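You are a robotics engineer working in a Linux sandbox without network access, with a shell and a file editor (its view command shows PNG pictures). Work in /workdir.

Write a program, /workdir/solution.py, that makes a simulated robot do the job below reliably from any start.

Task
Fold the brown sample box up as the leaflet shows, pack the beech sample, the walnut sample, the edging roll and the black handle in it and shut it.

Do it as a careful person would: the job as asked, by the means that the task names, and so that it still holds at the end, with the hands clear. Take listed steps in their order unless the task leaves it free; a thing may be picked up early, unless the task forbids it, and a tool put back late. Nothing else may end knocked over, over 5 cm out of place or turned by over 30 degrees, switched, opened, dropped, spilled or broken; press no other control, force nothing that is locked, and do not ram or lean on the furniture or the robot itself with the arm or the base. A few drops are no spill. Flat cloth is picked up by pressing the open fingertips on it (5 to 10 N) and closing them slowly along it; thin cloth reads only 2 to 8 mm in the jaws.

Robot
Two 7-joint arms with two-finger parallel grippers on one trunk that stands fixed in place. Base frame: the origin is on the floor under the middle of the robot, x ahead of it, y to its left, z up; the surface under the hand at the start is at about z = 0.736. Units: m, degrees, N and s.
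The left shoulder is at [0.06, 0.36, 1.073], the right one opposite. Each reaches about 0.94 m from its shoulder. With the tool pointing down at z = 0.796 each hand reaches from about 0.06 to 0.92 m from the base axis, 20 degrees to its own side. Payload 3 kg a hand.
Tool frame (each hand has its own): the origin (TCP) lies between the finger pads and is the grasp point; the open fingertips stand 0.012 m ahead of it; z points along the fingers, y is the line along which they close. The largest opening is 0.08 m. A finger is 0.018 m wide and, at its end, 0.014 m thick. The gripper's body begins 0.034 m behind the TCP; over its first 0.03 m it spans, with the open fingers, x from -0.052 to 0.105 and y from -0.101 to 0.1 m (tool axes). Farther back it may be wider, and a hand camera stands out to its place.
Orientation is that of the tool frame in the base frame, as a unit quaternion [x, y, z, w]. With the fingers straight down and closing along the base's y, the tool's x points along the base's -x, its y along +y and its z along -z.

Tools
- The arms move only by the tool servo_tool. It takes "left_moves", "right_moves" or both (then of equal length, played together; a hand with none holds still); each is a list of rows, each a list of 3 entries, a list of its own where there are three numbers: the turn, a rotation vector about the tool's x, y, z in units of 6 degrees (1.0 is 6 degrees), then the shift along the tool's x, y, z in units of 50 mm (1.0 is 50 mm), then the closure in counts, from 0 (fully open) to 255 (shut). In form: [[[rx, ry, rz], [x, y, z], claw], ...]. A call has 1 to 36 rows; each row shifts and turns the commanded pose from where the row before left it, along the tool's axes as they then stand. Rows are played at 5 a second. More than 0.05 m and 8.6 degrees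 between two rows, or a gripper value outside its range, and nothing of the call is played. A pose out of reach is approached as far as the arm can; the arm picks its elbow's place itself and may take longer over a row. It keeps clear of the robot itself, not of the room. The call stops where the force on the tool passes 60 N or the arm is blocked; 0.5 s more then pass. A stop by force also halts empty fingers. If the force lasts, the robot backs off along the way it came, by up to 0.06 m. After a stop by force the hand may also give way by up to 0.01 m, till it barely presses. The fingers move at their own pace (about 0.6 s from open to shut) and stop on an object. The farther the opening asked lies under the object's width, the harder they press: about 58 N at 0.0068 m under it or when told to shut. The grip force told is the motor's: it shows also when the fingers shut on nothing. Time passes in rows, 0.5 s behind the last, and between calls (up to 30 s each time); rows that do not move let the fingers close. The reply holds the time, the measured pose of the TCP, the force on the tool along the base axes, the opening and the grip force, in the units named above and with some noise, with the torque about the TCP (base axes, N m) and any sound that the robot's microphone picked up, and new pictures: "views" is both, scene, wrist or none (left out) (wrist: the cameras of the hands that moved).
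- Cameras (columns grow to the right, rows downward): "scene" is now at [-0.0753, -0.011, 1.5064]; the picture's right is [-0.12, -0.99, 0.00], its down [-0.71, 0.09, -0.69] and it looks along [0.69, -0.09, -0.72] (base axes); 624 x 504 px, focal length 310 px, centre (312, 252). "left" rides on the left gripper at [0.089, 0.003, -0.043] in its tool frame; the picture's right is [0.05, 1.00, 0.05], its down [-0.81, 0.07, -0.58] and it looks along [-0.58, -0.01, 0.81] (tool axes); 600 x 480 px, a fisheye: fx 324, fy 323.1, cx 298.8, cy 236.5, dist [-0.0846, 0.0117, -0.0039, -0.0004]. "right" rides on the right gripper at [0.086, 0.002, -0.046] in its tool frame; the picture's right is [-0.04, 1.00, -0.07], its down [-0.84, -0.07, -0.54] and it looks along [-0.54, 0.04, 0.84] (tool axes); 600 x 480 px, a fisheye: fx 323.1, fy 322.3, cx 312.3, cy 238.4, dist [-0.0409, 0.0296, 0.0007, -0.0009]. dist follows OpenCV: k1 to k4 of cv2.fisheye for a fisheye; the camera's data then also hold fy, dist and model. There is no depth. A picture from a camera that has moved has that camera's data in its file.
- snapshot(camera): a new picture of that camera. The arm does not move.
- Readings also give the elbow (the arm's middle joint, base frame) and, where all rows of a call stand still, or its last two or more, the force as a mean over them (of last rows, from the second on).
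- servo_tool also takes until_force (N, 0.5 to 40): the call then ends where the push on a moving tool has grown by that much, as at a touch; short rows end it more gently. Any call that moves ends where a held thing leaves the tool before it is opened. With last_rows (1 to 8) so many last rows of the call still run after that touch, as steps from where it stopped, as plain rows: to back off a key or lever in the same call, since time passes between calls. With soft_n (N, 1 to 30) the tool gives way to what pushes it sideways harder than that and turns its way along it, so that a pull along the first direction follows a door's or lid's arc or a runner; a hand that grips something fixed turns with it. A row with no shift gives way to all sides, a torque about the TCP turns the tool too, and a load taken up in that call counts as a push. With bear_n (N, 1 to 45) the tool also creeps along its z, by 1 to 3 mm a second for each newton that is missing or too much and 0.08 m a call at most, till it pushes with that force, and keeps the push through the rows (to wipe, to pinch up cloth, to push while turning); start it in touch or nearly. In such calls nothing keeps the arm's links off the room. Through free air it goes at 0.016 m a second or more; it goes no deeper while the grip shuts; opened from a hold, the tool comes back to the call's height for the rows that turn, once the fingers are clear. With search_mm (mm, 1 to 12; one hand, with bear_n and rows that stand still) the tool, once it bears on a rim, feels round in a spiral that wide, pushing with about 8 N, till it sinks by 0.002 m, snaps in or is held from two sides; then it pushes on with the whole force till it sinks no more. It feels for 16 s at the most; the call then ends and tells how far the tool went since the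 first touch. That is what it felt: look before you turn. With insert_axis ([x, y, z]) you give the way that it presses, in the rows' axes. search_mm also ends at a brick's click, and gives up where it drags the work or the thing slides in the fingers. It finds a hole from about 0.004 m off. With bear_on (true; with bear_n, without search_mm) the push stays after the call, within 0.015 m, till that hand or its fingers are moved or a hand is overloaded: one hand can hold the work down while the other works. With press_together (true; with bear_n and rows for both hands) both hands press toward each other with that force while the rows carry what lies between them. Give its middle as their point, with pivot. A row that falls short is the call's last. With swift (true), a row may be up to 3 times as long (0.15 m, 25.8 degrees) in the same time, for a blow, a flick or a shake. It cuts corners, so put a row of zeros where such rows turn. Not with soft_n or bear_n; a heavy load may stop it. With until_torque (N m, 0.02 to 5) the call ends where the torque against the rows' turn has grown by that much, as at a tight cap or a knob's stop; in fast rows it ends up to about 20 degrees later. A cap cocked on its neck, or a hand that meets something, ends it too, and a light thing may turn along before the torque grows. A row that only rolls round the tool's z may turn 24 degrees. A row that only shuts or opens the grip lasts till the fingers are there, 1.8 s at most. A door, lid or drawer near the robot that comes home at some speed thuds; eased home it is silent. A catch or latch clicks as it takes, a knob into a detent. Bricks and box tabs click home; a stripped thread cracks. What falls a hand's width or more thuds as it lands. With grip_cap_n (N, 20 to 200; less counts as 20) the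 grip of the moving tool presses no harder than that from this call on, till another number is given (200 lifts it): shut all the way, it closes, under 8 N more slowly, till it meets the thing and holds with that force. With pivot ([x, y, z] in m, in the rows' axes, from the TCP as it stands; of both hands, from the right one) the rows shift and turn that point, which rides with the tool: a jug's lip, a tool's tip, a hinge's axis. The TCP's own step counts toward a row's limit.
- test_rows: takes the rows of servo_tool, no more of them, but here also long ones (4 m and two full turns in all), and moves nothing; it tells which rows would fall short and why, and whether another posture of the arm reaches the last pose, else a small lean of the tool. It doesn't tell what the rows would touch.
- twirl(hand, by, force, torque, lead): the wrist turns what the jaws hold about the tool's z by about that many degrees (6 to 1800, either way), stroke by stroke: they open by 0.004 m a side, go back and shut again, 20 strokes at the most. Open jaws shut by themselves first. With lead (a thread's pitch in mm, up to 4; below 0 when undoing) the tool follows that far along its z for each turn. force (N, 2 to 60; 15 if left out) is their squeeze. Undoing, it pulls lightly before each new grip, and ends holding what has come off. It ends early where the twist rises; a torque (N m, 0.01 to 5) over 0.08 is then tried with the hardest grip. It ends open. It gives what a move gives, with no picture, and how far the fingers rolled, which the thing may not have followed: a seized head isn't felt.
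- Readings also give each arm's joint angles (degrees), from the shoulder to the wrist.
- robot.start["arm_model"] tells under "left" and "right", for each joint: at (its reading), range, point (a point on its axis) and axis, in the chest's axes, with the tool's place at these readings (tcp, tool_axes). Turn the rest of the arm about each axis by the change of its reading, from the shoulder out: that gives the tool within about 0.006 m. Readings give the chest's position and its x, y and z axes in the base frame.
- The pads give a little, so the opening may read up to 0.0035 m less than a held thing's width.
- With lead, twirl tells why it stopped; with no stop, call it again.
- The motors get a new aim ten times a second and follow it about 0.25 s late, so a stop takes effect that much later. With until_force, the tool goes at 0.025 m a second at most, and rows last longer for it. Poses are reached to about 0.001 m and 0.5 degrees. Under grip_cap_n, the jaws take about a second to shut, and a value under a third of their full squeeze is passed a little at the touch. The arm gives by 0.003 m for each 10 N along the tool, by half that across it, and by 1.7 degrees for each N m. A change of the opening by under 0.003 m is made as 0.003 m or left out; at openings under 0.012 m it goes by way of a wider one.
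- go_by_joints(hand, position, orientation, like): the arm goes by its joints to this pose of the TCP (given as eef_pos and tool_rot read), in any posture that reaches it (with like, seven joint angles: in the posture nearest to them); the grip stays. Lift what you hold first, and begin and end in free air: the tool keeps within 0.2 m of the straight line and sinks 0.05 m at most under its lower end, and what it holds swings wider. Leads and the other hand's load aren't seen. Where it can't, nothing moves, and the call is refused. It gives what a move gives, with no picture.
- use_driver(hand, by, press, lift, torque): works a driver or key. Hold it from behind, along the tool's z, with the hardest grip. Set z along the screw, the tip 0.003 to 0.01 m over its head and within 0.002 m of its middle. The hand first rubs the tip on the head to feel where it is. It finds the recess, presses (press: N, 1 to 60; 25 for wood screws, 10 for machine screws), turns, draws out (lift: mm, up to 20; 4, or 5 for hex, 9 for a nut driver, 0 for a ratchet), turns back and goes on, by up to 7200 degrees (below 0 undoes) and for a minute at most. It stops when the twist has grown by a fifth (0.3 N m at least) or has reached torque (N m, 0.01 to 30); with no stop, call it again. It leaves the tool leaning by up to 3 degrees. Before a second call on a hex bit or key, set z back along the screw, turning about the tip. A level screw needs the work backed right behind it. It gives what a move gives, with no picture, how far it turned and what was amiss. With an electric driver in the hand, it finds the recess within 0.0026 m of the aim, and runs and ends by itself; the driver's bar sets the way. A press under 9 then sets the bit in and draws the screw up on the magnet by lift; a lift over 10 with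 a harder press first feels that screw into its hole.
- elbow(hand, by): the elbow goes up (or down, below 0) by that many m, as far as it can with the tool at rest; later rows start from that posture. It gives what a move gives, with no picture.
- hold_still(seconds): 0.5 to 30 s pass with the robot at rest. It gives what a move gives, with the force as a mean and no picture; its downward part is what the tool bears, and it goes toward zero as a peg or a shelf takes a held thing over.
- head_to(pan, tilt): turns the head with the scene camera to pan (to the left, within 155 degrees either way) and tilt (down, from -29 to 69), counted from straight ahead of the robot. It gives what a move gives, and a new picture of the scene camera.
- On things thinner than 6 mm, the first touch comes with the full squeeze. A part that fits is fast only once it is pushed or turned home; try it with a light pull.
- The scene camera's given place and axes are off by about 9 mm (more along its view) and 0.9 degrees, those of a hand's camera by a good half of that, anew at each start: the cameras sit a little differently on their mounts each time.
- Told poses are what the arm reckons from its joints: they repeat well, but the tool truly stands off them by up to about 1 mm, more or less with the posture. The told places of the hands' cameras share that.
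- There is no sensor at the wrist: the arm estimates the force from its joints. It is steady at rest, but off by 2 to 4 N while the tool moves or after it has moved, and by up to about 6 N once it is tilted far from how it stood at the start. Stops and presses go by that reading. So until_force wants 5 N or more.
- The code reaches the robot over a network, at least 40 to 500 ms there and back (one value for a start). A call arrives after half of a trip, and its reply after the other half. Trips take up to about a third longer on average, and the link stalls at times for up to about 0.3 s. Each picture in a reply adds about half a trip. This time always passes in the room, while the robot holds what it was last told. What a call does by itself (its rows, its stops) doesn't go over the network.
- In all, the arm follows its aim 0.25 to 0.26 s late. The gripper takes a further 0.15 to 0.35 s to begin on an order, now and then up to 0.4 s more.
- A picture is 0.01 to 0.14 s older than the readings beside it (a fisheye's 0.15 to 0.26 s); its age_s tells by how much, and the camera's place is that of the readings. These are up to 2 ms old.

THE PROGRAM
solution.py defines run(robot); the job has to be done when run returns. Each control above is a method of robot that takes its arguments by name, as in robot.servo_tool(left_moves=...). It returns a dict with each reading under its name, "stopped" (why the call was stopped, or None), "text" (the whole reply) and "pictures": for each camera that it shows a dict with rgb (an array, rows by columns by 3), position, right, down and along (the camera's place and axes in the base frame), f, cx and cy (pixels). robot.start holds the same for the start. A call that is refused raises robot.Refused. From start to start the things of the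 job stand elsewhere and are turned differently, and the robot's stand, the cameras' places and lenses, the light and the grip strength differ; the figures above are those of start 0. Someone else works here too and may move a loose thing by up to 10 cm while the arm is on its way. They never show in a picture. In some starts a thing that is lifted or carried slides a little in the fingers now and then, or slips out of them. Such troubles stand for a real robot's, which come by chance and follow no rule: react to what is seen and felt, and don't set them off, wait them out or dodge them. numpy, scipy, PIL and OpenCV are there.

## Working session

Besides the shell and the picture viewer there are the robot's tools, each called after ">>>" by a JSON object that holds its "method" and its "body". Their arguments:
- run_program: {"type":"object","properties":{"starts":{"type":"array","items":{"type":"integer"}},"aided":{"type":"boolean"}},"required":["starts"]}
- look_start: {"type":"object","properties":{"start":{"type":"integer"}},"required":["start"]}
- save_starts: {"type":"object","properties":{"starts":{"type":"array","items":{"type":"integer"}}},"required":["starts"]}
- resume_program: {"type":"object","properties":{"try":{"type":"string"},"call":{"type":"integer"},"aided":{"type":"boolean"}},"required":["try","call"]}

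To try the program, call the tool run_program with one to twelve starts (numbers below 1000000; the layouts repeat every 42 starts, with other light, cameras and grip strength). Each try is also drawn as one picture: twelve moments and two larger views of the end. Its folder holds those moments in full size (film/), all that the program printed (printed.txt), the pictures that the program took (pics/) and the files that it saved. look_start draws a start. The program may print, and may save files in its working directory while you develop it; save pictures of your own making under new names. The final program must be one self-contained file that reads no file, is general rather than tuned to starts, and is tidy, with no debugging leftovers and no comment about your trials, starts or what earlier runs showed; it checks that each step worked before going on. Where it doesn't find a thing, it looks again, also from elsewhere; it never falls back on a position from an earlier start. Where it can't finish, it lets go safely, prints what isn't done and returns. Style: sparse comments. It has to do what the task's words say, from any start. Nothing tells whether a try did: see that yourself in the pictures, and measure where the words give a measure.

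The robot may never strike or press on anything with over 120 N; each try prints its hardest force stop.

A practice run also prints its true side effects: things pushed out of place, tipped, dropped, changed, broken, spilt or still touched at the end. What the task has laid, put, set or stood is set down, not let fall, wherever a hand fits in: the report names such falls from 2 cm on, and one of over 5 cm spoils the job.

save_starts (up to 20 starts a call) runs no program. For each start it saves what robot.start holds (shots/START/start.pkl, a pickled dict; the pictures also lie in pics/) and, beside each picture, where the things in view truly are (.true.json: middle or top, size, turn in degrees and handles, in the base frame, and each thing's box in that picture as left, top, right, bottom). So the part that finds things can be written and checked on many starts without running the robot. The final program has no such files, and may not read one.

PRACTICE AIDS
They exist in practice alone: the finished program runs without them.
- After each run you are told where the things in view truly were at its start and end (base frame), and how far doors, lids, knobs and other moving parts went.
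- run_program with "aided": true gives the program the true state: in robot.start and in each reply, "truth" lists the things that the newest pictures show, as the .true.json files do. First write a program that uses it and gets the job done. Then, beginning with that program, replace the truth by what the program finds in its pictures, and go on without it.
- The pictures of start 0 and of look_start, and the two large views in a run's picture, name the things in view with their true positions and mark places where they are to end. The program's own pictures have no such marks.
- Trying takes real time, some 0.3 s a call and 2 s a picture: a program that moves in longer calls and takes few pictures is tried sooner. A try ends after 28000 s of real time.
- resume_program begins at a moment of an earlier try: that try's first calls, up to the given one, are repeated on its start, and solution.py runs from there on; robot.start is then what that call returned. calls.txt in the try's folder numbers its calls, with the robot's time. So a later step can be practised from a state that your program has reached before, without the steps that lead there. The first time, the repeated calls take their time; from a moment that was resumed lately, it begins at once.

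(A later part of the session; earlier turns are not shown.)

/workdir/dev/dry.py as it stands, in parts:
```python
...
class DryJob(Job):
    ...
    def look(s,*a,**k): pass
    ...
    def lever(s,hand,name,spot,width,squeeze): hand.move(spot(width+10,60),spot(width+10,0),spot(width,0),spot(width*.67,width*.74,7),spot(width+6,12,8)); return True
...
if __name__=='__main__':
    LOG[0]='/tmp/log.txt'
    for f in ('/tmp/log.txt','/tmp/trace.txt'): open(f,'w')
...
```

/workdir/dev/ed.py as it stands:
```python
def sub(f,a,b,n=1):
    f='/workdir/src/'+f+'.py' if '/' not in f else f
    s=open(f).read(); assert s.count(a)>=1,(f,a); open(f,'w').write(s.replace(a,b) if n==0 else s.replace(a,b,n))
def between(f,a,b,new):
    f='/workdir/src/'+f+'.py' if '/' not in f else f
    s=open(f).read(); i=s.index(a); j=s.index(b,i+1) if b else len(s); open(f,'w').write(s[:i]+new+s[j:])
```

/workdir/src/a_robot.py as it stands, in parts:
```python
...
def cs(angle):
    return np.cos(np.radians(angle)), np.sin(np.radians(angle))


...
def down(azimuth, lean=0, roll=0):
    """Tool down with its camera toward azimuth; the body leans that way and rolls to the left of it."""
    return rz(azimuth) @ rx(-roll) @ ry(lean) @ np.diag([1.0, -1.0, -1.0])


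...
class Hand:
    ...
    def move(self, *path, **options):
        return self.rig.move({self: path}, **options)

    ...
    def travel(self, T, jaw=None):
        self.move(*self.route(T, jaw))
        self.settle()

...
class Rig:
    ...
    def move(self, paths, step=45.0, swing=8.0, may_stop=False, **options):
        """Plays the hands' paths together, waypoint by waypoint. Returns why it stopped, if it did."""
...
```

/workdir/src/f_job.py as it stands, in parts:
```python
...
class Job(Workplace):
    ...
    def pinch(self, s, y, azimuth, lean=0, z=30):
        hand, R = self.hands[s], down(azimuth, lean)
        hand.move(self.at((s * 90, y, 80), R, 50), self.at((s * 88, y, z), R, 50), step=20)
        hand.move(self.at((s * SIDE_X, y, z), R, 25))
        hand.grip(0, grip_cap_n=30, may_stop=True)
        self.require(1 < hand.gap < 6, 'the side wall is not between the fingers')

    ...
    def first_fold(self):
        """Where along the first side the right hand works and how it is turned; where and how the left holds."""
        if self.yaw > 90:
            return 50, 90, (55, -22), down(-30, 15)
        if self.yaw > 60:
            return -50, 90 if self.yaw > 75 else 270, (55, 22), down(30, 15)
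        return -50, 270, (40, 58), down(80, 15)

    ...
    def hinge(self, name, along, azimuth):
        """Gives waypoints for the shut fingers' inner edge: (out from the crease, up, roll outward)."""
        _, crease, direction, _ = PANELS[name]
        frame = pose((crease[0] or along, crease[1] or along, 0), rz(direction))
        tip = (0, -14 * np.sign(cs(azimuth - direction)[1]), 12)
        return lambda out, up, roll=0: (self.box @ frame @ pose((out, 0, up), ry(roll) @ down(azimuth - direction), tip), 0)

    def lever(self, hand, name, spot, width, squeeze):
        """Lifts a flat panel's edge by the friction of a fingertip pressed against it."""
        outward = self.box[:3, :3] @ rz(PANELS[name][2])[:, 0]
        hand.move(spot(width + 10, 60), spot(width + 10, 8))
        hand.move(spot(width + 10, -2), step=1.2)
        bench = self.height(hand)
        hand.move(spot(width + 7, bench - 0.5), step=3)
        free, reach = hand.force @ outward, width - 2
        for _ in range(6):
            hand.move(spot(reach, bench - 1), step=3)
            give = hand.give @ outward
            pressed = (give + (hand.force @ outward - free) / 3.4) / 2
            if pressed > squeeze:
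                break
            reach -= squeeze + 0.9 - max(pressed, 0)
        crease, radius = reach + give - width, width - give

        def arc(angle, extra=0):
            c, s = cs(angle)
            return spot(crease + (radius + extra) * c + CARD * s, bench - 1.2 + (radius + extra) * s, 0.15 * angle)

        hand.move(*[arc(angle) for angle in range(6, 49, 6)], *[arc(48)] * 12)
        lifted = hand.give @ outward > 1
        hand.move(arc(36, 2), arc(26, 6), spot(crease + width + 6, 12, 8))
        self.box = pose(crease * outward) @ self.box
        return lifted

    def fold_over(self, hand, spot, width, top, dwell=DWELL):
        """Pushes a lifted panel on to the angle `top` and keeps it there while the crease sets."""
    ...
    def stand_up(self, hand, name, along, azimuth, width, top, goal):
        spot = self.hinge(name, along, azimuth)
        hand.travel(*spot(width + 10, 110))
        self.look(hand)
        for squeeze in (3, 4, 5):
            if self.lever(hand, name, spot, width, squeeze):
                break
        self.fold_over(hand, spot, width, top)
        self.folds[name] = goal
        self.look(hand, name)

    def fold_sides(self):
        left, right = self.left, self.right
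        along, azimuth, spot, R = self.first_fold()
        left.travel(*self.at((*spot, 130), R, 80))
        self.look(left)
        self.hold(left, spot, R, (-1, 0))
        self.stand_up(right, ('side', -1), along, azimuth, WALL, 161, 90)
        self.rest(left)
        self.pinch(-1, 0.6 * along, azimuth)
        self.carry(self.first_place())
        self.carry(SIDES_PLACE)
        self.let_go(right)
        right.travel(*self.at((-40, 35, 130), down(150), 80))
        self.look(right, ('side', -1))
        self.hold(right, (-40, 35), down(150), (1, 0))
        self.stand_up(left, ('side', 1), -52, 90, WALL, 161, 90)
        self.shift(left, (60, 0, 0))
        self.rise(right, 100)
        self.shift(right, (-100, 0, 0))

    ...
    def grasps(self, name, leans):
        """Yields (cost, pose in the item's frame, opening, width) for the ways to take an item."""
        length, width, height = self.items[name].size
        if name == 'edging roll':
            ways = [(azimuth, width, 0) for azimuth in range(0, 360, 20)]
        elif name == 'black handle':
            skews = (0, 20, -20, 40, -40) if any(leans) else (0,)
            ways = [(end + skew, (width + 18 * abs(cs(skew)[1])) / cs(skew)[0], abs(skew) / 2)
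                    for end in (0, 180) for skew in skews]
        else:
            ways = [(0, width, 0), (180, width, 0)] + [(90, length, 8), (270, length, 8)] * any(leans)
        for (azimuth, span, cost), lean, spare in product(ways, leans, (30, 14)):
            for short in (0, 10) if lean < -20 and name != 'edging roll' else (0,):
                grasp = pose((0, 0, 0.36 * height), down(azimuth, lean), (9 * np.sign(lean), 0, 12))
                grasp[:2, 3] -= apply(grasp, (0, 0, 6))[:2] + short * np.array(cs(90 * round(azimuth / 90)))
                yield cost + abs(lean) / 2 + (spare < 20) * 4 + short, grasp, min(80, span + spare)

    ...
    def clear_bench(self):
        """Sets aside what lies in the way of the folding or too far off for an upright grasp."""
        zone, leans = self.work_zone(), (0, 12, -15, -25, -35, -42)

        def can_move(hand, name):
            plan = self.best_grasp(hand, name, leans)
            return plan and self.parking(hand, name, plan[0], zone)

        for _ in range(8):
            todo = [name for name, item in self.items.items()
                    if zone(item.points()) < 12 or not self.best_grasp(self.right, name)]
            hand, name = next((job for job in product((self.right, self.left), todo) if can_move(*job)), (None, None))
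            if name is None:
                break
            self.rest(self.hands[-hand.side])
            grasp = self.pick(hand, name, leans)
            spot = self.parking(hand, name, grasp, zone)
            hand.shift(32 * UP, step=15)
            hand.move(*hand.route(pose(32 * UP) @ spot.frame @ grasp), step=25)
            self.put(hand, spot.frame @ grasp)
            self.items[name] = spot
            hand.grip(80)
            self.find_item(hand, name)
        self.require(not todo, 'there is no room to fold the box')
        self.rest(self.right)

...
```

```bash
cd /workdir && python3 - <<'E'
import sys; sys.path.insert(0,'dev')
from ed import *
J='f_job'
sub(J,"if self.yaw > 60:","if self.yaw > 40:")
sub(J,"(55, 22), down(30, 15)","(55, 28), down(30, 15)")
sub(J,"(40, 58), down(80, 15)","(52, 68), down(60, 15)")
sub(J,"self.pinch(-1, 0.6 * along, azimuth)","self.pinch(-1, 0.6 * along, azimuth, 10)")
between(J,"        spot = self.hinge(name, along, azimuth)","        self.folds[name] = goal",'''        middle = self.hinge(name, 220 if name[0] == 'wing' else along / 5, azimuth)
        hand.travel(*middle(width + 10, 110))
        self.look(hand)
        for squeeze in (3, 4, 5):
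            if self.lever(hand, name, middle, width, squeeze):
                break
        self.fold_over(hand, self.hinge(name, along, azimuth), width, top)
''')
between(J,"        if name == 'edging roll':","        for (azimuth, span, cost), lean",'''        sides = [(0, width), (180, width)] + [(90, length), (270, length)] * (any(leans) and length < 70)
        skews = (0, 20, -20, 40, -40)[:1 if not any(leans) else 5 if name == 'black handle' else 3]
        ways = [(side + skew, (span + 18 * abs(cs(skew)[1])) / cs(skew)[0], abs(skew) / 2 + (span - width) / 2)
                for (side, span), skew in product(sides, skews)]
        if name == 'edging roll':
            ways = [(azimuth, width, 0) for azimuth in range(0, 360, 20)]
''')
sub(J,"(0, 12, -15, -25, -35, -42)","(0, 12, 18, -15, -25, -35, -42)")
E
dev/build; (dev/d "range(0,42,2)" 3 > /tmp/o1 ; sed -i 's#/tmp/log.txt#/tmp/log.txt#' dev/dry.py; dev/d "range(1,42,2)" 3 >> /tmp/o1); grep -v "2  3 *$" /tmp/o1
```

```text
start 0 1  FAILED Traceback (most recent call last):   File "/workdir/solution.py", line 1314, in run     try: step()          ~~~~^^   File "/workdir/solution.py", line 1110, in clear_bench     hand, name = next((job fo
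start 2 1  FAILED Traceback (most recent call last):   File "/workdir/solution.py", line 1314, in run     try: step()          ~~~~^^   File "/workdir/solution.py", line 1110, in clear_bench     hand, name = next((job fo
start 4 1  FAILED Traceback (most recent call last):   File "/workdir/solution.py", line 1314, in run     try: step()          ~~~~^^   File "/workdir/solution.py", line 1110, in clear_bench     hand, name = next((job fo
start 6 1  FAILED Traceback (most recent call last):   File "/workdir/solution.py", line 1314, in run     try: step()          ~~~~^^   File "/workdir/solution.py", line 1110, in clear_bench     hand, name = next((job fo
start 8 1  FAILED Traceback (most recent call last):   File "/workdir/solution.py", line 1314, in run     try: step()          ~~~~^^   File "/workdir/solution.py", line 1110, in clear_bench     hand, name = next((job fo
start 10 1  FAILED Traceback (most recent call last):   File "/workdir/solution.py", line 1314, in run     try: step()          ~~~~^^   File "/workdir/solution.py", line 1110, in clear_bench     hand, name = next((job f
start 12 1  FAILED Traceback (most recent call last):   File "/workdir/solution.py", line 1314, in run     try: step()          ~~~~^^   File "/workdir/solution.py", line 1110, in clear_bench     hand, name = next((job f
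start 14 1  FAILED Traceback (most recent call last):   File "/workdir/solution.py", line 1314, in run     try: step()          ~~~~^^   File "/workdir/solution.py", line 1110, in clear_bench     hand, name = next((job f
start 16 1  FAILED Traceback (most recent call last):   File "/workdir/solution.py", line 1314, in run     try: step()          ~~~~^^   File "/workdir/solution.py", line 1110, in clear_bench     hand, name = next((job f
start 18 1  FAILED Traceback (most recent call last):   File "/workdir/solution.py", line 1314, in run     try: step()          ~~~~^^   File "/workdir/solution.py", line 1110, in clear_bench     hand, name = next((job f
start 20 1  FAILED Traceback (most recent call last):   File "/workdir/solution.py", line 1314, in run     try: step()          ~~~~^^   File "/workdir/solution.py", line 1110, in clear_bench     hand, name = next((job f
start 22 1  FAILED Traceback (most recent call last):   File "/workdir/solution.py", line 1314, in run     try: step()          ~~~~^^   File "/workdir/solution.py", line 1110, in clear_bench     hand, name = next((job f
start 24 1  FAILED Traceback (most recent call last):   File "/workdir/solution.py", line 1314, in run     try: step()          ~~~~^^   File "/workdir/solution.py", line 1110, in clear_bench     hand, name = next((job f
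start 26 1  FAILED Traceback (most recent call last):   File "/workdir/solution.py", line 1314, in run     try: step()          ~~~~^^   File "/workdir/solution.py", line 1110, in clear_bench     hand, name = next((job f
start 28 1  FAILED Traceback (most recent call last):   File "/workdir/solution.py", line 1314, in run     try: step()          ~~~~^^   File "/workdir/solution.py", line 1110, in clear_bench     hand, name = next((job f
start 32 1  FAILED Traceback (most recent call last):   File "/workdir/solution.py", line 1314, in run     try: step()          ~~~~^^   File "/workdir/solution.py", line 1110, in clear_bench     hand, name = next((job f
start 34 1  FAILED Traceback (most recent call last):   File "/workdir/solution.py", line 1314, in run     try: step()          ~~~~^^   File "/workdir/solution.py", line 1110, in clear_bench     hand, name = next((job f
start 36 1  FAILED Traceback (most recent call last):   File "/workdir/solution.py", line 1314, in run     try: step()          ~~~~^^   File "/workdir/solution.py", line 1110, in clear_bench     hand, name = next((job f
start 38 1  FAILED Traceback (most recent call last):   File "/workdir/solution.py", line 1314, in run     try: step()          ~~~~^^   File "/workdir/solution.py", line 1110, in clear_bench     hand, name = next((job f

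start 1 1  FAILED Traceback (most recent call last):   File "/workdir/solution.py", line 1314, in run     try: step()          ~~~~^^   File "/workdir/solution.py", line 1110, in clear_bench     hand, name = next((job fo
start 3 1  FAILED Traceback (most recent call last):   File "/workdir/solution.py", line 1314, in run     try: step()          ~~~~^^   File "/workdir/solution.py", line 1110, in clear_bench     hand, name = next((job fo
start 9 1  FAILED Traceback (most recent call last):   File "/workdir/solution.py", line 1314, in run     try: step()          ~~~~^^   File "/workdir/solution.py", line 1110, in clear_bench     hand, name = next((job fo
start 11 1  FAILED Traceback (most recent call last):   File "/workdir/solution.py", line 1314, in run     try: step()          ~~~~^^   File "/workdir/solution.py", line 1110, in clear_bench     hand, name = next((job f
start 13 1  FAILED Traceback (most recent call last):   File "/workdir/solution.py", line 1314, in run     try: step()          ~~~~^^   File "/workdir/solution.py", line 1110, in clear_bench     hand, name = next((job f
start 15 1  FAILED Traceback (most recent call last):   File "/workdir/solution.py", line 1314, in run     try: step()          ~~~~^^   File "/workdir/solution.py", line 1110, in clear_bench     hand, name = next((job f
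start 17 1  FAILED Traceback (most recent call last):   File "/workdir/solution.py", line 1314, in run     try: step()          ~~~~^^   File "/workdir/solution.py", line 1110, in clear_bench     hand, name = next((job f
start 19 1  FAILED Traceback (most recent call last):   File "/workdir/solution.py", line 1314, in run     try: step()          ~~~~^^   File "/workdir/solution.py", line 1110, in clear_bench     hand, name = next((job f
start 21 1  FAILED Traceback (most recent call last):   File "/workdir/solution.py", line 1314, in run     try: step()          ~~~~^^   File "/workdir/solution.py", line 1110, in clear_bench     hand, name = next((job f
start 23 1  2  slide 3   
start 25 1  FAILED Traceback (most recent call last):   File "/workdir/solution.py", line 1314, in run     try: step()          ~~~~^^   File "/workdir/solution.py", line 1110, in clear_bench     hand, name = next((job f
start 27 1  FAILED Traceback (most recent call last):   File "/workdir/solution.py", line 1314, in run     try: step()          ~~~~^^   File "/workdir/solution.py", line 1110, in clear_bench     hand, name = next((job f
start 29 1  FAILED Traceback (most recent call last):   File "/workdir/solution.py", line 1314, in run     try: step()          ~~~~^^   File "/workdir/solution.py", line 1110, in clear_bench     hand, name = next((job f
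start 31 1  FAILED Traceback (most recent call last):   File "/workdir/solution.py", line 1314, in run     try: step()          ~~~~^^   File "/workdir/solution.py", line 1110, in clear_bench     hand, name = next((job f
start 33 1  FAILED Traceback (most recent call last):   File "/workdir/solution.py", line 1314, in run     try: step()          ~~~~^^   File "/workdir/solution.py", line 1110, in clear_bench     hand, name = next((job f
start 35 1  FAILED Traceback (most recent call last):   File "/workdir/solution.py", line 1314, in run     try: step()          ~~~~^^   File "/workdir/solution.py", line 1110, in clear_bench     hand, name = next((job f
start 37 1  FAILED Traceback (most recent call last):   File "/workdir/solution.py", line 1314, in run     try: step()          ~~~~^^   File "/workdir/solution.py", line 1110, in clear_bench     hand, name = next((job f
start 41 1  FAILED Traceback (most recent call last):   File "/workdir/solution.py", line 1314, in run     try: step()          ~~~~^^   File "/workdir/solution.py", line 1110, in clear_bench     hand, name = next((job f
```

```bash
cd /workdir && python3 - <<'E'
import sys; sys.path.insert(0,'dev')
from ed import *
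sub('f_job',"(any(leans) and length < 70)","bool(any(leans) and length < 70)")
E
dev/build "UNTIL=3"; dev/d "[0,8,9,14,15,17,18,21,25,33,35]" 3 150
```

```text
start 0 1  rbla:-42 body(18, 12) stand(15, 7) 2  3   
start 8 1  rbee:-0 rwal:18 rbla:-35 2  3   
start 9 1  rbee:-0 rwal:-0 redg:-0 2  3   
start 14 1  rbee:-0 redg:-0 lbla:18 2  3  arms(5, 47) 
start 15 1  redg:-0 2  3  arms(5, 23) 
start 17 1  rbee:-35 redg:-0 rbla:-0 q5(-114, 13) 2  3  arms(23, 47) 
start 18 1  rbee:18 rwal:-0 redg:-0 stand(10, 19) 2  3   
start 21 1  rwal:-35 redg:-0 rbla:-0 2  3   
start 25 1  rbee:-0 2  slide 3   
start 33 1  redg:-0 rbla:18 2  3   
start 35 1  rwal:-0 rbla:-25 2  3    
```

```bash
cd /workdir && python3 - <<'E'
import sys; sys.path.insert(0,'dev')
from ed import *
J='f_job'
sub(J,"        hand.travel(*middle(width + 10, 110))","        spot = self.hinge(name, along, azimuth)\n        hand.travel(*spot(width + 10, 110))")
sub(J,"self.fold_over(hand, self.hinge(name, along, azimuth), width, top)","self.fold_over(hand, spot, width, top)")
sub(J,"hand.move(spot(width + 10, 60), spot(width + 10, 8))","hand.move(spot(width + 10, 25), spot(width + 10, 8), step=25)")
E
dev/build "UNTIL=3"; dev/d "[3,14,15,17,37,23]" 3 150
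```

```text
start 3 1  rwal:-0 2  3   
start 14 1  rbee:-0 redg:-0 lbla:18 2  3   
start 15 1  redg:-0 2  3   
start 17 1  rbee:-35 redg:-0 rbla:-0 q5(-114, 13) 2  3   
start 37 1  rbee:-0 2  3   
start 23 1  2  slide 3    
```

>>> {"method": "run_program", "body": {"starts": [5,8,9,13,14,15,17,18,21,23,25,31], "aided": true}}

```text
start 5: the program ran to its end; ended at 232 s after 130 calls; force stops 0; side effects: none; picture: runs/054_start5/film.png
truly, at the start (base frame, m): brown sample box middle [0.589, 0.085, 0.745], turned 146.0 degrees; beech sample middle [0.687, -0.238, 0.753], turned 99.0 degrees; brown sample box inside top [0.589, 0.084, 0.747], turned 146.0 degrees; walnut sample middle [0.804, -0.152, 0.753], turned -75.0 degrees; edging roll middle [0.631, -0.322, 0.754], turned -63.0 degrees; black handle middle [0.743, -0.37, 0.75], turned 132.0 degrees; aerial coupler middle [0.522, -0.567, 0.762], turned -95.0 degrees; brown sample box right back ear middle [0.438, 0.06, 0.745], turned to 0.0 degrees (shut 90.0, open 0.0); brown sample box right lid wing middle [0.387, -0.032, 0.745], turned to 0.0 degrees (shut 90.0, open 0.0); large grommet cover middle [0.591, -0.585, 0.761], turned -95.0 degrees; brown sample box back wall middle [0.529, -0.003, 0.745], turned to -0.0 degrees (shut 90.0, open 0.0); brown sample box right side middle [0.498, 0.148, 0.745], turned to 0.0 degrees (shut 90.0, open 0.0); brown sample box lid middle [0.472, -0.086, 0.745], turned to 0.0 degrees (shut 90.0, open 0.0); large grommet middle [0.675, -0.592, 0.758], turned -95.0 degrees; brown sample box lid flap middle [0.418, -0.166, 0.745], turned to 0.0 degrees (shut 90.0, open 0.0); brown sample box left back ear middle [0.621, -0.065, 0.745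], turned to 0.0 degrees (shut 90.0, open 0.0)
truly, at the end (base frame, m): brown sample box middle [0.533, 0.108, 0.745], turned 100.0 degrees; beech sample middle [0.687, -0.238, 0.753], turned 99.0 degrees; brown sample box inside top [0.531, 0.107, 0.747], turned 100.0 degrees; walnut sample middle [0.804, -0.152, 0.753], turned -75.0 degrees; edging roll middle [0.631, -0.322, 0.754], turned -63.0 degrees; black handle middle [0.743, -0.37, 0.75], turned 132.0 degrees; brown sample box left side middle [0.548, 0.022, 0.77], turned to 89.9 degrees (shut 90.0, open 0.0); brown sample box left back ear middle [0.448, -0.007, 0.77], turned to -26.0 degrees (shut 90.0, open 0.0); brown sample box right front ear middle [0.619, 0.223, 0.77], turned to -26.6 degrees (shut 90.0, open 0.0); brown sample box right side middle [0.519, 0.193, 0.77], turned to 90.0 degrees (shut 90.0, open 0.0); brown sample box left front ear middle [0.653, 0.027, 0.77], turned to -26.1 degrees (shut 90.0, open 0.0); brown sample box back wall middle [0.428, 0.09, 0.745], turned to 0.1 degrees (shut 90.0, open 0.0); brown sample box right back ear middle [0.415, 0.188, 0.77], turned to -26.6 degrees (shut 90.0, open 0.0); brown sample box left lid wing middle [0.343, -0.027, 0.745], turned to 0.0 degrees (shut 90.0, open 0.0); brown sample box front wall middle [0.638, 0.125, 0.745], turned to 0.1 degrees (shut 90.0, open 0.0); brown sample box wall top middle [0.665, 0.13, 0.746], turned to -0.0 degrees (shut 90.0, open 0.0)
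truly, parts that move: brown sample box right back ear turns from 90 (shut) to 0 (open) degrees: 0 at the start, -51.7 to 0.1 on the way, -26.6 at the end; brown sample box right lid wing turns from 90 (shut) to 0 (open) degrees: 0 at the start, 0 to 0 on the way, 0 at the end; brown sample box back wall turns from 90 (shut) to 0 (open) degrees: -0 at the start, -0.2 to 0.2 on the way, 0.1 at the end; brown sample box right side turns from 90 (shut) to 0 (open) degrees: 0 at the start, 0 to 152.7 on the way, 90 at the end; brown sample box lid turns from 90 (shut) to 0 (open) degrees: 0 at the start, -0.2 to 0.1 on the way, -0.1 at the end; brown sample box lid flap turns from 90 (shut) to 0 (open) degrees: 0 at the start, 0 to 0 on the way, 0 at the end; brown sample box left back ear turns from 90 (shut) to 0 (open) degrees: 0 at the start, -52.4 to 0 on the way, -26 at the end; brown sample box right front ear turns from 90 (shut) to 0 (open) degrees: -0 at the start, -51.7 to -0 on the way, -26.6 at the end

start 8: the program ran to its end; ended at 378 s after 190 calls; force stops 0; side effects: none; picture: runs/054_start8/film.png
truly, at the start (base frame, m): brown sample box middle [0.557, 0.146, 0.74], turned -15.0 degrees; beech sample middle [0.469, -0.07, 0.748], turned -36.0 degrees; brown sample box inside top [0.558, 0.147, 0.741], turned -15.0 degrees; walnut sample middle [0.768, 0.04, 0.748], turned 175.0 degrees; edging roll middle [0.647, -0.162, 0.748], turned 7.0 degrees; black handle middle [0.862, -0.009, 0.744], turned 60.0 degrees; brown sample box back wall middle [0.586, 0.248, 0.74], turned to -0.0 degrees (shut 90.0, open 0.0); large grommet middle [0.654, -0.445, 0.753], turned -91.0 degrees; large grommet cover middle [0.569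, -0.444, 0.756], turned -91.0 degrees; brown sample box left back ear middle [0.478, 0.277, 0.74], turned to 0.0 degrees (shut 90.0, open 0.0); brown sample box left side middle [0.45, 0.175, 0.74], turned to 0.0 degrees (shut 90.0, open 0.0); brown sample box lid middle [0.612, 0.346, 0.74], turned to 0.0 degrees (shut 90.0, open 0.0); aerial coupler middle [0.499, -0.431, 0.757], turned -91.0 degrees; brown sample box right back ear middle [0.692, 0.218, 0.74], turned to 0.0 degrees (shut 90.0, open 0.0); brown sample box left lid wing middle [0.516, 0.375, 0.74], turned to 0.0 degrees (shut 90.0, open 0.0); brown sample box right side middle [0.664, 0.116, 0.74], turned to 0.0 degrees (shut 90.0, open 0.0)
truly, at the end (base frame, m): brown sample box middle [0.542, 0.111, 0.74], turned 100.0 degrees; beech sample middle [0.52, -0.14, 0.748], turned -45.0 degrees; brown sample box inside top [0.54, 0.111, 0.741], turned 100.0 degrees; walnut sample middle [0.761, -0.095, 0.748], turned 180.0 degrees; edging roll middle [0.647, -0.162, 0.748], turned 7.0 degrees; black handle middle [0.778, -0.191, 0.744], turned 46.0 degrees; brown sample box left side middle [0.556, 0.026, 0.765], turned to 89.7 degrees (shut 90.0, open 0.0); brown sample box left back ear middle [0.456, -0.003, 0.764], turned to -25.7 degrees (shut 90.0, open 0.0); brown sample box right front ear middle [0.629, 0.226, 0.764], turned to -25.2 degrees (shut 90.0, open 0.0); brown sample box right side middle [0.527, 0.197, 0.765], turned to 89.8 degrees (shut 90.0, open 0.0); brown sample box left front ear middle [0.661, 0.031, 0.764], turned to -25.7 degrees (shut 90.0, open 0.0); brown sample box back wall middle [0.437, 0.094, 0.74], turned to -0.0 degrees (shut 90.0, open 0.0); brown sample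 box right back ear middle [0.424, 0.191, 0.764], turned to -25.2 degrees (shut 90.0, open 0.0); brown sample box left lid wing middle [0.351, -0.023, 0.74], turned to 0.0 degrees (shut 90.0, open 0.0); brown sample box front wall middle [0.647, 0.129, 0.74], turned to 0.1 degrees (shut 90.0, open 0.0); brown sample box wall top middle [0.674, 0.134, 0.74], turned to -0.0 degrees (shut 90.0, open 0.0)
truly, parts that move: brown sample box back wall turns from 90 (shut) to 0 (open) degrees: -0 at the start, -0.5 to -0 on the way, -0 at the end; brown sample box left back ear turns from 90 (shut) to 0 (open) degrees: 0 at the start, -50.3 to 0 on the way, -25.7 at the end; brown sample box left side turns from 90 (shut) to 0 (open) degrees: 0 at the start, 0 to 152.3 on the way, 89.7 at the end; brown sample box lid turns from 90 (shut) to 0 (open) degrees: 0 at the start, 0 to 0.2 on the way, 0 at the end; brown sample box right back ear turns from 90 (shut) to 0 (open) degrees: 0 at the start, -49.5 to 1.2 on the way, -25.2 at the end; brown sample box left lid wing turns from 90 (shut) to 0 (open) degrees: 0 at the start, 0 to 0 on the way, 0 at the end; brown sample box right side turns from 90 (shut) to 0 (open) degrees: 0 at the start, 0 to 152 on the way, 89.8 at the end; brown sample box lid flap turns from 90 (shut) to 0 (open) degrees: 0 at the start, 0 to 0 on the way, -0 at the end

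start 9: the program ran to its end; ended at 99 s after 65 calls; force stops 0; side effects: none; picture: runs/054_start9/film.png
truly, at the start (base frame, m): brown sample box middle [0.644, 0.31, 0.744], turned 20.0 degrees; beech sample middle [0.509, -0.046, 0.752], turned -12.0 degrees; brown sample box inside top [0.644, 0.312, 0.745], turned 20.0 degrees; walnut sample middle [0.672, -0.044, 0.752], turned -61.0 degrees; edging roll middle [0.493, 0.08, 0.751], turned 45.0 degrees; black handle middle [0.738, -0.126, 0.748], turned -166.0 degrees; brown sample box left side middle [0.54, 0.272, 0.744], turned to 0.0 degrees (shut 90.0, open 0.0); brown sample box front wall middle [0.682, 0.211, 0.744], turned to -0.0 degrees (shut 90.0, open 0.0); brown sample box back wall middle [0.607, 0.41, 0.744], turned to -0.0 degrees (shut 90.0, open 0.0); brown sample box left front ear middle [0.578, 0.171, 0.744], turned to -0.0 degrees (shut 90.0, open 0.0); brown sample box wall top middle [0.691, 0.185, 0.744], turned to -0.0 degrees (shut 90.0, open 0.0); brown sample box right side middle [0.749, 0.349, 0.744], turned to 0.0 degrees (shut 90.0, open 0.0); brown sample box left back ear middle [0.504, 0.371, 0.744], turned to 0.0 degrees (shut 90.0, open 0.0); brown sample box inner wall middle [0.701, 0.159, 0.744], turned to 0.0 degrees (shut 90.0, open 0.0); brown sample box right front ear middle [0.786, 0.248, 0.744], turned to -0.0 degrees (shut 90.0, open 0.0); brown sample box right back ear middle [0.712, 0.448, 0.744], turned to 0.0 degrees (shut 90.0, open 0.0)
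truly, at the end (base frame, m): brown sample box middle [0.644, 0.31, 0.744], turned 20.0 degrees; beech sample middle [0.467, -0.009, 0.764], turned -18.0 degrees; brown sample box inside top [0.644, 0.312, 0.745], turned 20.0 degrees; walnut sample middle [0.672, -0.044, 0.752], turned -61.0 degrees; edging roll middle [0.493, 0.08, 0.751], turned 45.0 degrees; black handle middle [0.738, -0.126, 0.748], turned -166.0 degrees; brown sample box left front ear middle [0.578, 0.171, 0.744], turned to 0.0 degrees (shut 90.0, open 0.0); brown sample box left lid wing middle [0.477, 0.472, 0.744], turned to 0.0 degrees (shut 90.0, open 0.0); brown sample box lid flap middle [0.539, 0.595, 0.744], turned to -0.0 degrees (shut 90.0, open 0.0); brown sample box inner wall middle [0.701, 0.159, 0.744], turned to -0.0 degrees (shut 90.0, open 0.0); brown sample box wall top middle [0.691, 0.185, 0.744], turned to -0.0 degrees (shut 90.0, open 0.0); brown sample box lid middle [0.572, 0.505, 0.744], turned to 0.0 degrees (shut 90.0, open 0.0); brown sample box front wall middle [0.682, 0.211, 0.744], turned to 0.0 degrees (shut 90.0, open 0.0); brown sample box left side middle [0.54, 0.272, 0.744], turned to 0.0 degrees (shut 90.0, open 0.0); brown sample box left back ear middle [0.504, 0.371, 0.744], turned to 0.0 degrees (shut 90.0, open 0.0); brown sample box back wall middle [0.607, 0.41, 0.744], turned to -0.0 degrees (shut 90.0, open 0.0)
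truly, parts that move: brown sample box left side turns from 90 (shut) to 0 (open) degrees: 0 at the start, 0 to 0 on the way, 0 at the end; brown sample box front wall turns from 90 (shut) to 0 (open) degrees: -0 at the start, -0 to -0 on the way, 0 at the end; brown sample box back wall turns from 90 (shut) to 0 (open) degrees: -0 at the start, -0 to -0 on the way, -0 at the end; brown sample box left front ear turns from 90 (shut) to 0 (open) degrees: -0 at the start, -0 to -0 on the way, 0 at the end; brown sample box wall top turns from 90 (shut) to 0 (open) degrees: -0 at the start, -0 to -0 on the way, -0 at the end; brown sample box right side turns from 90 (shut) to 0 (open) degrees: 0 at the start, 0 to 0 on the way, 0 at the end; brown sample box left back ear turns from 90 (shut) to 0 (open) degrees: 0 at the start, 0 to 0 on the way, 0 at the end; brown sample box inner wall turns from 90 (shut) to 0 (open) degrees: 0 at the start, 0 to 0 on the way, -0 at the end

start 13: the program ran to its end; ended at 271 s after 160 calls; force stops 0; side effects: none; picture: runs/054_start13/film.png
truly, at the start (base frame, m): brown sample box middle [0.668, 0.215, 0.741], turned 109.0 degrees; beech sample middle [0.732, -0.202, 0.748], turned 134.0 degrees; brown sample box inside top [0.666, 0.215, 0.742], turned 109.0 degrees; walnut sample middle [0.73, -0.027, 0.748], turned -4.0 degrees; edging roll middle [0.586, -0.207, 0.748], turned 83.0 degrees; black handle middle [0.559, -0.042, 0.745], turned 88.0 degrees; brown sample box back wall middle [0.567, 0.181, 0.741], turned to -0.0 degrees (shut 90.0, open 0.0); aerial coupler middle [0.57, -0.454, 0.758], turned -88.0 degrees; brown sample box right back ear middle [0.532, 0.287, 0.741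], turned to 0.0 degrees (shut 90.0, open 0.0); brown sample box lid middle [0.472, 0.149, 0.741], turned to 0.0 degrees (shut 90.0, open 0.0); brown sample box right side middle [0.633, 0.321, 0.741], turned to 0.0 degrees (shut 90.0, open 0.0); large grommet cover middle [0.641, -0.464, 0.757], turned -88.0 degrees; brown sample box right lid wing middle [0.436, 0.244, 0.741], turned to 0.0 degrees (shut 90.0, open 0.0); brown sample box left back ear middle [0.603, 0.076, 0.741], turned to 0.0 degrees (shut 90.0, open 0.0); brown sample box left lid wing middle [0.501, 0.052, 0.741], turned to 0.0 degrees (shut 90.0, open 0.0); brown sample box left side middle [0.703, 0.11, 0.741], turned to 0.0 degrees (shut 90.0, open 0.0)
truly, at the end (base frame, m): brown sample box middle [0.536, 0.108, 0.741], turned 99.0 degrees; beech sample middle [0.732, -0.202, 0.748], turned 134.0 degrees; brown sample box inside top [0.534, 0.108, 0.742], turned 99.0 degrees; walnut sample middle [0.761, -0.08, 0.748], turned -45.0 degrees; edging roll middle [0.586, -0.207, 0.748], turned 83.0 degrees; black handle middle [0.5, -0.146, 0.745], turned 90.0 degrees; brown sample box left side middle [0.55, 0.023, 0.765], turned to 89.7 degrees (shut 90.0, open 0.0); brown sample box left back ear middle [0.452, -0.007, 0.765], turned to -29.4 degrees (shut 90.0, open 0.0); brown sample box right front ear middle [0.624, 0.222, 0.765], turned to -21.0 degrees (shut 90.0, open 0.0); brown sample box right side middle [0.522, 0.194, 0.765], turned to 88.6 degrees (shut 90.0, open 0.0); brown sample box left front ear middle [0.655, 0.026, 0.765], turned to -29.4 degrees (shut 90.0, open 0.0); brown sample box back wall middle [0.431, 0.091, 0.741], turned to 0.0 degrees (shut 90.0, open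 0.0); brown sample box right back ear middle [0.418, 0.187, 0.765], turned to -21.0 degrees (shut 90.0, open 0.0); brown sample box left lid wing middle [0.345, -0.025, 0.741], turned to 0.0 degrees (shut 90.0, open 0.0); brown sample box front wall middle [0.641, 0.126, 0.741], turned to 0.0 degrees (shut 90.0, open 0.0); brown sample box wall top middle [0.668, 0.13, 0.741], turned to 0.0 degrees (shut 90.0, open 0.0)
truly, parts that move: brown sample box back wall turns from 90 (shut) to 0 (open) degrees: -0 at the start, -0.3 to -0 on the way, 0 at the end; brown sample box right back ear turns from 90 (shut) to 0 (open) degrees: 0 at the start, -43.7 to 0.2 on the way, -21 at the end; brown sample box lid turns from 90 (shut) to 0 (open) degrees: 0 at the start, 0 to 0.2 on the way, -0 at the end; brown sample box right side turns from 90 (shut) to 0 (open) degrees: 0 at the start, 0 to 150.5 on the way, 88.6 at the end; brown sample box right lid wing turns from 90 (shut) to 0 (open) degrees: 0 at the start, 0 to 0 on the way, 0 at the end; brown sample box left back ear turns from 90 (shut) to 0 (open) degrees: 0 at the start, -57 to 0 on the way, -29.4 at the end; brown sample box left lid wing turns from 90 (shut) to 0 (open) degrees: 0 at the start, 0 to 0 on the way, 0 at the end; brown sample box left side turns from 90 (shut) to 0 (open) degrees: 0 at the start, 0 to 154.2 on the way, 89.7 at the end

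start 14: the program ran to its end; ended at 339 s after 176 calls; force stops 0; side effects: none; picture: runs/054_start14/film.png
truly, at the start (base frame, m): brown sample box middle [0.605, 0.275, 0.741], turned -17.0 degrees; beech sample middle [0.696, -0.026, 0.748], turned 70.0 degrees; brown sample box inside top [0.606, 0.277, 0.742], turned -17.0 degrees; walnut sample middle [0.761, -0.179, 0.748], turned -12.0 degrees; edging roll middle [0.525, -0.026, 0.749], turned -10.0 degrees; black handle middle [0.844, 0.088, 0.745], turned -67.0 degrees; brown sample box left side middle [0.499, 0.308, 0.741], turned to 0.0 degrees (shut 90.0, open 0.0); brown sample box left front ear middle [0.468, 0.205, 0.741], turned to -0.0 degrees (shut 90.0, open 0.0); brown sample box front wall middle [0.574, 0.174, 0.741], turned to -0.0 degrees (shut 90.0, open 0.0); brown sample box left back ear middle [0.53, 0.409, 0.741], turned to 0.0 degrees (shut 90.0, open 0.0); brown sample box wall top middle [0.566, 0.147, 0.741], turned to -0.0 degrees (shut 90.0, open 0.0); brown sample box back wall middle [0.636, 0.377, 0.741], turned to -0.0 degrees (shut 90.0, open 0.0); brown sample box inner wall middle [0.558, 0.121, 0.741], turned to 0.0 degrees (shut 90.0, open 0.0); brown sample box right side middle [0.712, 0.243, 0.741], turned to 0.0 degrees (shut 90.0, open 0.0); brown sample box right front ear middle [0.68, 0.14, 0.741], turned to -0.0 degrees (shut 90.0, open 0.0); brown sample box right back ear middle [0.742, 0.344, 0.741], turned to 0.0 degrees (shut 90.0, open 0.0)
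truly, at the end (base frame, m): brown sample box middle [0.541, 0.109, 0.741], turned 99.0 degrees; beech sample middle [0.68, -0.11, 0.748], turned 90.0 degrees; brown sample box inside top [0.54, 0.109, 0.743], turned 99.0 degrees; walnut sample middle [0.761, -0.179, 0.748], turned -12.0 degrees; edging roll middle [0.539, -0.126, 0.749], turned -25.0 degrees; black handle middle [0.764, -0.091, 0.745], turned -135.0 degrees; brown sample box left side middle [0.555, 0.023, 0.766], turned to 90.0 degrees (shut 90.0, open 0.0); brown sample box left back ear middle [0.455, -0.005, 0.765], turned to -25.7 degrees (shut 90.0, open 0.0); brown sample box right front ear middle [0.629, 0.223, 0.765], turned to -23.8 degrees (shut 90.0, open 0.0); brown sample box right side middle [0.528, 0.194, 0.766], turned to 89.4 degrees (shut 90.0, open 0.0); brown sample box left front ear middle [0.66, 0.028, 0.766], turned to -25.7 degrees (shut 90.0, open 0.0); brown sample box back wall middle [0.436, 0.092, 0.741], turned to 0.0 degrees (shut 90.0, open 0.0); brown sample box right back ear middle [0.424, 0.189, 0.765], turned to -23.8 degrees (shut 90.0, open 0.0); brown sample box left lid wing middle [0.35, -0.024, 0.741], turned to 0.0 degrees (shut 90.0, open 0.0); brown sample box front wall middle [0.646, 0.126, 0.741], turned to 0.1 degrees (shut 90.0, open 0.0); brown sample box wall top middle [0.674, 0.13, 0.741], turned to -0.0 degrees (shut 90.0, open 0.0)
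truly, parts that move: brown sample box left side turns from 90 (shut) to 0 (open) degrees: 0 at the start, 0 to 152.4 on the way, 90 at the end; brown sample box left front ear turns from 90 (shut) to 0 (open) degrees: -0 at the start, -50.8 to -0 on the way, -25.7 at the end; brown sample box front wall turns from 90 (shut) to 0 (open) degrees: -0 at the start, -0 to 0.2 on the way, 0.1 at the end; brown sample box left back ear turns from 90 (shut) to 0 (open) degrees: 0 at the start, -50.8 to 0 on the way, -25.7 at the end; brown sample box wall top turns from 90 (shut) to 0 (open) degrees: -0 at the start, -0 to -0 on the way, -0 at the end; brown sample box back wall turns from 90 (shut) to 0 (open) degrees: -0 at the start, -0.4 to 0.1 on the way, 0 at the end; brown sample box inner wall turns from 90 (shut) to 0 (open) degrees: 0 at the start, 0 to 0 on the way, -0 at the end; brown sample box right side turns from 90 (shut) to 0 (open) degrees: 0 at the start, 0 to 151.5 on the way, 89.4 at the end

start 15: the program ran to its end; ended at 89 s after 64 calls; force stops 0; side effects: none; picture: runs/054_start15/film.png
truly, at the start (base frame, m): brown sample box middle [0.558, 0.191, 0.742], turned -29.0 degrees; beech sample middle [0.653, -0.187, 0.749], turned -7.0 degrees; brown sample box inside top [0.558, 0.192, 0.743], turned -29.0 degrees; walnut sample middle [0.643, -0.276, 0.749], turned 162.0 degrees; edging roll middle [0.685, -0.089, 0.749], turned -175.0 degrees; black handle middle [0.718, -0.299, 0.746], turned -28.0 degrees; brown sample box front wall middle [0.506, 0.098, 0.742], turned to -0.0 degrees (shut 90.0, open 0.0); brown sample box wall top middle [0.492, 0.073, 0.742], turned to -0.0 degrees (shut 90.0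, open 0.0); brown sample box inner wall middle [0.479, 0.049, 0.742], turned to 0.0 degrees (shut 90.0, open 0.0); brown sample box right front ear middle [0.602, 0.043, 0.742], turned to -0.0 degrees (shut 90.0, open 0.0); brown sample box right side middle [0.655, 0.137, 0.742], turned to 0.0 degrees (shut 90.0, open 0.0); brown sample box left front ear middle [0.408, 0.151, 0.742], turned to -0.0 degrees (shut 90.0, open 0.0); brown sample box left side middle [0.46, 0.245, 0.742], turned to 0.0 degrees (shut 90.0, open 0.0); aerial coupler middle [0.454, -0.513, 0.759], turned -96.0 degrees; brown sample box back wall middle [0.609, 0.284, 0.742], turned to -0.0 degrees (shut 90.0, open 0.0); large grommet cover middle [0.522, -0.532, 0.758], turned -96.0 degrees
truly, at the end (base frame, m): brown sample box middle [0.559, 0.19, 0.742], turned -29.0 degrees; beech sample middle [0.653, -0.187, 0.749], turned -7.0 degrees; brown sample box inside top [0.559, 0.192, 0.743], turned -29.0 degrees; walnut sample middle [0.643, -0.276, 0.749], turned 162.0 degrees; edging roll middle [0.682, 0.002, 0.749], turned -175.0 degrees; black handle middle [0.718, -0.299, 0.746], turned -28.0 degrees; brown sample box right front ear middle [0.604, 0.043, 0.742], turned to 0.0 degrees (shut 90.0, open 0.0); brown sample box right side middle [0.656, 0.136, 0.742], turned to 0.0 degrees (shut 90.0, open 0.0); brown sample box inner wall middle [0.48, 0.049, 0.742], turned to -0.0 degrees (shut 90.0, open 0.0); brown sample box wall top middle [0.494, 0.073, 0.742], turned to -0.0 degrees (shut 90.0, open 0.0); brown sample box front wall middle [0.507, 0.097, 0.742], turned to 0.0 degrees (shut 90.0, open 0.0); brown sample box right back ear middle [0.707, 0.229, 0.742], turned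 to 0.0 degrees (shut 90.0, open 0.0); brown sample box left lid wing middle [0.573, 0.423, 0.742], turned to 0.0 degrees (shut 90.0, open 0.0); leaflet middle [0.921, 0.149, 0.873], turned -102.0 degrees; brown sample box left back ear middle [0.513, 0.337, 0.742], turned to 0.0 degrees (shut 90.0, open 0.0); brown sample box left front ear middle [0.409, 0.15, 0.742], turned to 0.0 degrees (shut 90.0, open 0.0)
truly, parts that move: brown sample box front wall turns from 90 (shut) to 0 (open) degrees: -0 at the start, -0 to -0 on the way, 0 at the end; brown sample box wall top turns from 90 (shut) to 0 (open) degrees: -0 at the start, -0 to -0 on the way, -0 at the end; brown sample box inner wall turns from 90 (shut) to 0 (open) degrees: 0 at the start, 0 to 0 on the way, -0 at the end; brown sample box right front ear turns from 90 (shut) to 0 (open) degrees: -0 at the start, -0 to -0 on the way, 0 at the end; brown sample box right side turns from 90 (shut) to 0 (open) degrees: 0 at the start, 0 to 0 on the way, 0 at the end; brown sample box left front ear turns from 90 (shut) to 0 (open) degrees: -0 at the start, -0 to -0 on the way, 0 at the end; brown sample box left side turns from 90 (shut) to 0 (open) degrees: 0 at the start, 0 to 0 on the way, 0 at the end; brown sample box back wall turns from 90 (shut) to 0 (open) degrees: -0 at the start, -0 to -0 on the way, 0 at the end

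start 17: the program ran to its end; ended at 379 s after 176 calls; force stops 0; side effects: none; picture: runs/054_start17/film.png
truly, at the start (base frame, m): brown sample box middle [0.679, 0.168, 0.735], turned -12.0 degrees; beech sample middle [0.839, 0.009, 0.743], turned 121.0 degrees; brown sample box inside top [0.68, 0.17, 0.737], turned -12.0 degrees; walnut sample middle [0.799, -0.207, 0.743], turned 139.0 degrees; edging roll middle [0.731, -0.054, 0.744], turned 22.0 degrees; black handle middle [0.525, -0.099, 0.739], turned -45.0 degrees; brown sample box left back ear middle [0.593, 0.295, 0.735], turned to 0.0 degrees (shut 90.0, open 0.0); brown sample box back wall middle [0.702, 0.272, 0.735], turned to -0.0 degrees (shut 90.0, open 0.0); brown sample box left lid wing middle [0.626, 0.395, 0.735], turned to 0.0 degrees (shut 90.0, open 0.0); brown sample box left side middle [0.571, 0.192, 0.735], turned to 0.0 degrees (shut 90.0, open 0.0); brown sample box lid middle [0.723, 0.371, 0.735], turned to 0.0 degrees (shut 90.0, open 0.0); brown sample box right back ear middle [0.81, 0.248, 0.735], turned to 0.0 degrees (shut 90.0, open 0.0); brown sample box lid flap middle [0.744, 0.465, 0.735], turned to 0.0 degrees (shut 90.0, open 0.0); brown sample box right lid wing middle [0.823, 0.353, 0.735], turned to 0.0 degrees (shut 90.0, open 0.0); brown sample box left front ear middle [0.548, 0.087, 0.735], turned to -0.0 degrees (shut 90.0, open 0.0); brown sample box right side middle [0.788, 0.145, 0.735], turned to 0.0 degrees (shut 90.0, open 0.0)
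truly, at the end (base frame, m): brown sample box middle [0.539, 0.11, 0.735], turned 99.0 degrees; beech sample middle [0.7, -0.17, 0.743], turned 90.0 degrees; brown sample box inside top [0.537, 0.109, 0.737], turned 99.0 degrees; walnut sample middle [0.799, -0.207, 0.743], turned 139.0 degrees; edging roll middle [0.761, -0.081, 0.744], turned 40.0 degrees; black handle middle [0.516, -0.136, 0.739], turned -45.0 degrees; brown sample box left side middle [0.553, 0.024, 0.76], turned to 89.4 degrees (shut 90.0, open 0.0); brown sample box left back ear middle [0.452, -0.003, 0.76], turned to -23.0 degrees (shut 90.0, open 0.0); brown sample box right front ear middle [0.627, 0.224, 0.76], turned to -27.4 degrees (shut 90.0, open 0.0); brown sample box right side middle [0.526, 0.195, 0.76], turned to 90.4 degrees (shut 90.0, open 0.0); brown sample box left front ear middle [0.658, 0.029, 0.76], turned to -23.0 degrees (shut 90.0, open 0.0); brown sample box back wall middle [0.434, 0.093, 0.735], turned to 0.0 degrees (shut 90.0, open 0.0); brown sample box right back ear middle [0.422, 0.192, 0.76], turned to -27.4 degrees (shut 90.0, open 0.0); brown sample box left lid wing middle [0.347, -0.022, 0.735], turned to 0.0 degrees (shut 90.0, open 0.0); brown sample box front wall middle [0.644, 0.126, 0.735], turned to 0.0 degrees (shut 90.0, open 0.0); brown sample box wall top middle [0.672, 0.131, 0.735], turned to -0.0 degrees (shut 90.0, open 0.0)
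truly, parts that move: brown sample box left back ear turns from 90 (shut) to 0 (open) degrees: 0 at the start, -46.5 to 0 on the way, -23 at the end; brown sample box back wall turns from 90 (shut) to 0 (open) degrees: -0 at the start, -0.2 to -0 on the way, 0 at the end; brown sample box left lid wing turns from 90 (shut) to 0 (open) degrees: 0 at the start, 0 to 0 on the way, 0 at the end; brown sample box left side turns from 90 (shut) to 0 (open) degrees: 0 at the start, 0 to 151.3 on the way, 89.4 at the end; brown sample box lid turns from 90 (shut) to 0 (open) degrees: 0 at the start, -0.1 to 0 on the way, -0 at the end; brown sample box right back ear turns from 90 (shut) to 0 (open) degrees: 0 at the start, -52.5 to 0.3 on the way, -27.4 at the end; brown sample box lid flap turns from 90 (shut) to 0 (open) degrees: 0 at the start, 0 to 0 on the way, 0 at the end; brown sample box right lid wing turns from 90 (shut) to 0 (open) degrees: 0 at the start, 0 to 0 on the way, 0 at the end

start 18: the program ran to its end; ended at 24 s after 16 calls; force stops 0; side effects: none; picture: runs/054_start18/film.png
truly, at the start (base frame, m): brown sample box middle [0.539, 0.189, 0.748], turned 13.0 degrees; beech sample middle [0.819, -0.05, 0.755], turned 68.0 degrees; brown sample box inside top [0.538, 0.191, 0.749], turned 13.0 degrees; walnut sample middle [0.728, 0.04, 0.755], turned -133.0 degrees; edging roll middle [0.538, -0.088, 0.757], turned -100.0 degrees; black handle middle [0.679, -0.188, 0.752], turned -79.0 degrees; brown sample box left side middle [0.43, 0.164, 0.748], turned to 0.0 degrees (shut 90.0, open 0.0); brown sample box back wall middle [0.515, 0.293, 0.748], turned to -0.0 degrees (shut 90.0, open 0.0); brown sample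 box front wall middle [0.563, 0.085, 0.748], turned to -0.0 degrees (shut 90.0, open 0.0); brown sample box left back ear middle [0.407, 0.267, 0.748], turned to 0.0 degrees (shut 90.0, open 0.0); brown sample box left front ear middle [0.455, 0.059, 0.748], turned to -0.0 degrees (shut 90.0, open 0.0); brown sample box wall top middle [0.569, 0.058, 0.748], turned to -0.0 degrees (shut 90.0, open 0.0); brown sample box right side middle [0.647, 0.214, 0.748], turned to 0.0 degrees (shut 90.0, open 0.0); brown sample box inner wall middle [0.575, 0.032, 0.748], turned to 0.0 degrees (shut 90.0, open 0.0); brown sample box right back ear middle [0.623, 0.317, 0.748], turned to 0.0 degrees (shut 90.0, open 0.0); brown sample box right front ear middle [0.671, 0.109, 0.748], turned to -0.0 degrees (shut 90.0, open 0.0)
truly, at the end (base frame, m): brown sample box middle [0.539, 0.189, 0.748], turned 13.0 degrees; beech sample middle [0.819, -0.05, 0.755], turned 68.0 degrees; brown sample box inside top [0.538, 0.191, 0.749], turned 13.0 degrees; walnut sample middle [0.728, 0.04, 0.755], turned -133.0 degrees; edging roll middle [0.538, -0.088, 0.757], turned -100.0 degrees; black handle middle [0.679, -0.188, 0.752], turned -79.0 degrees; brown sample box back wall middle [0.515, 0.293, 0.748], turned to -0.0 degrees (shut 90.0, open 0.0); brown sample box left side middle [0.43, 0.164, 0.748], turned to 0.0 degrees (shut 90.0, open 0.0); brown sample box left back ear middle [0.407, 0.267, 0.748], turned to 0.0 degrees (shut 90.0, open 0.0); brown sample box front wall middle [0.563, 0.085, 0.748], turned to -0.0 degrees (shut 90.0, open 0.0); brown sample box right side middle [0.647, 0.214, 0.748], turned to 0.0 degrees (shut 90.0, open 0.0); brown sample box right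 back ear middle [0.623, 0.317, 0.748], turned to 0.0 degrees (shut 90.0, open 0.0); brown sample box wall top middle [0.569, 0.058, 0.748], turned to -0.0 degrees (shut 90.0, open 0.0); brown sample box left front ear middle [0.455, 0.059, 0.748], turned to -0.0 degrees (shut 90.0, open 0.0); brown sample box right front ear middle [0.671, 0.109, 0.748], turned to -0.0 degrees (shut 90.0, open 0.0); brown sample box inner wall middle [0.575, 0.032, 0.748], turned to 0.0 degrees (shut 90.0, open 0.0)
truly, parts that move: brown sample box left side turns from 90 (shut) to 0 (open) degrees: 0 at the start, 0 to 0 on the way, 0 at the end; brown sample box back wall turns from 90 (shut) to 0 (open) degrees: -0 at the start, -0 to -0 on the way, -0 at the end; brown sample box front wall turns from 90 (shut) to 0 (open) degrees: -0 at the start, -0 to -0 on the way, -0 at the end; brown sample box left back ear turns from 90 (shut) to 0 (open) degrees: 0 at the start, 0 to 0 on the way, 0 at the end; brown sample box left front ear turns from 90 (shut) to 0 (open) degrees: -0 at the start, -0 to -0 on the way, -0 at the end; brown sample box wall top turns from 90 (shut) to 0 (open) degrees: -0 at the start, -0 to -0 on the way, -0 at the end; brown sample box right side turns from 90 (shut) to 0 (open) degrees: 0 at the start, 0 to 0 on the way, 0 at the end; brown sample box inner wall turns from 90 (shut) to 0 (open) degrees: 0 at the start, 0 to 0 on the way, 0 at the end

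start 21: the program ran to its end; ended at 336 s after 184 calls; force stops 0; side effects: none; picture: runs/054_start21/film.png
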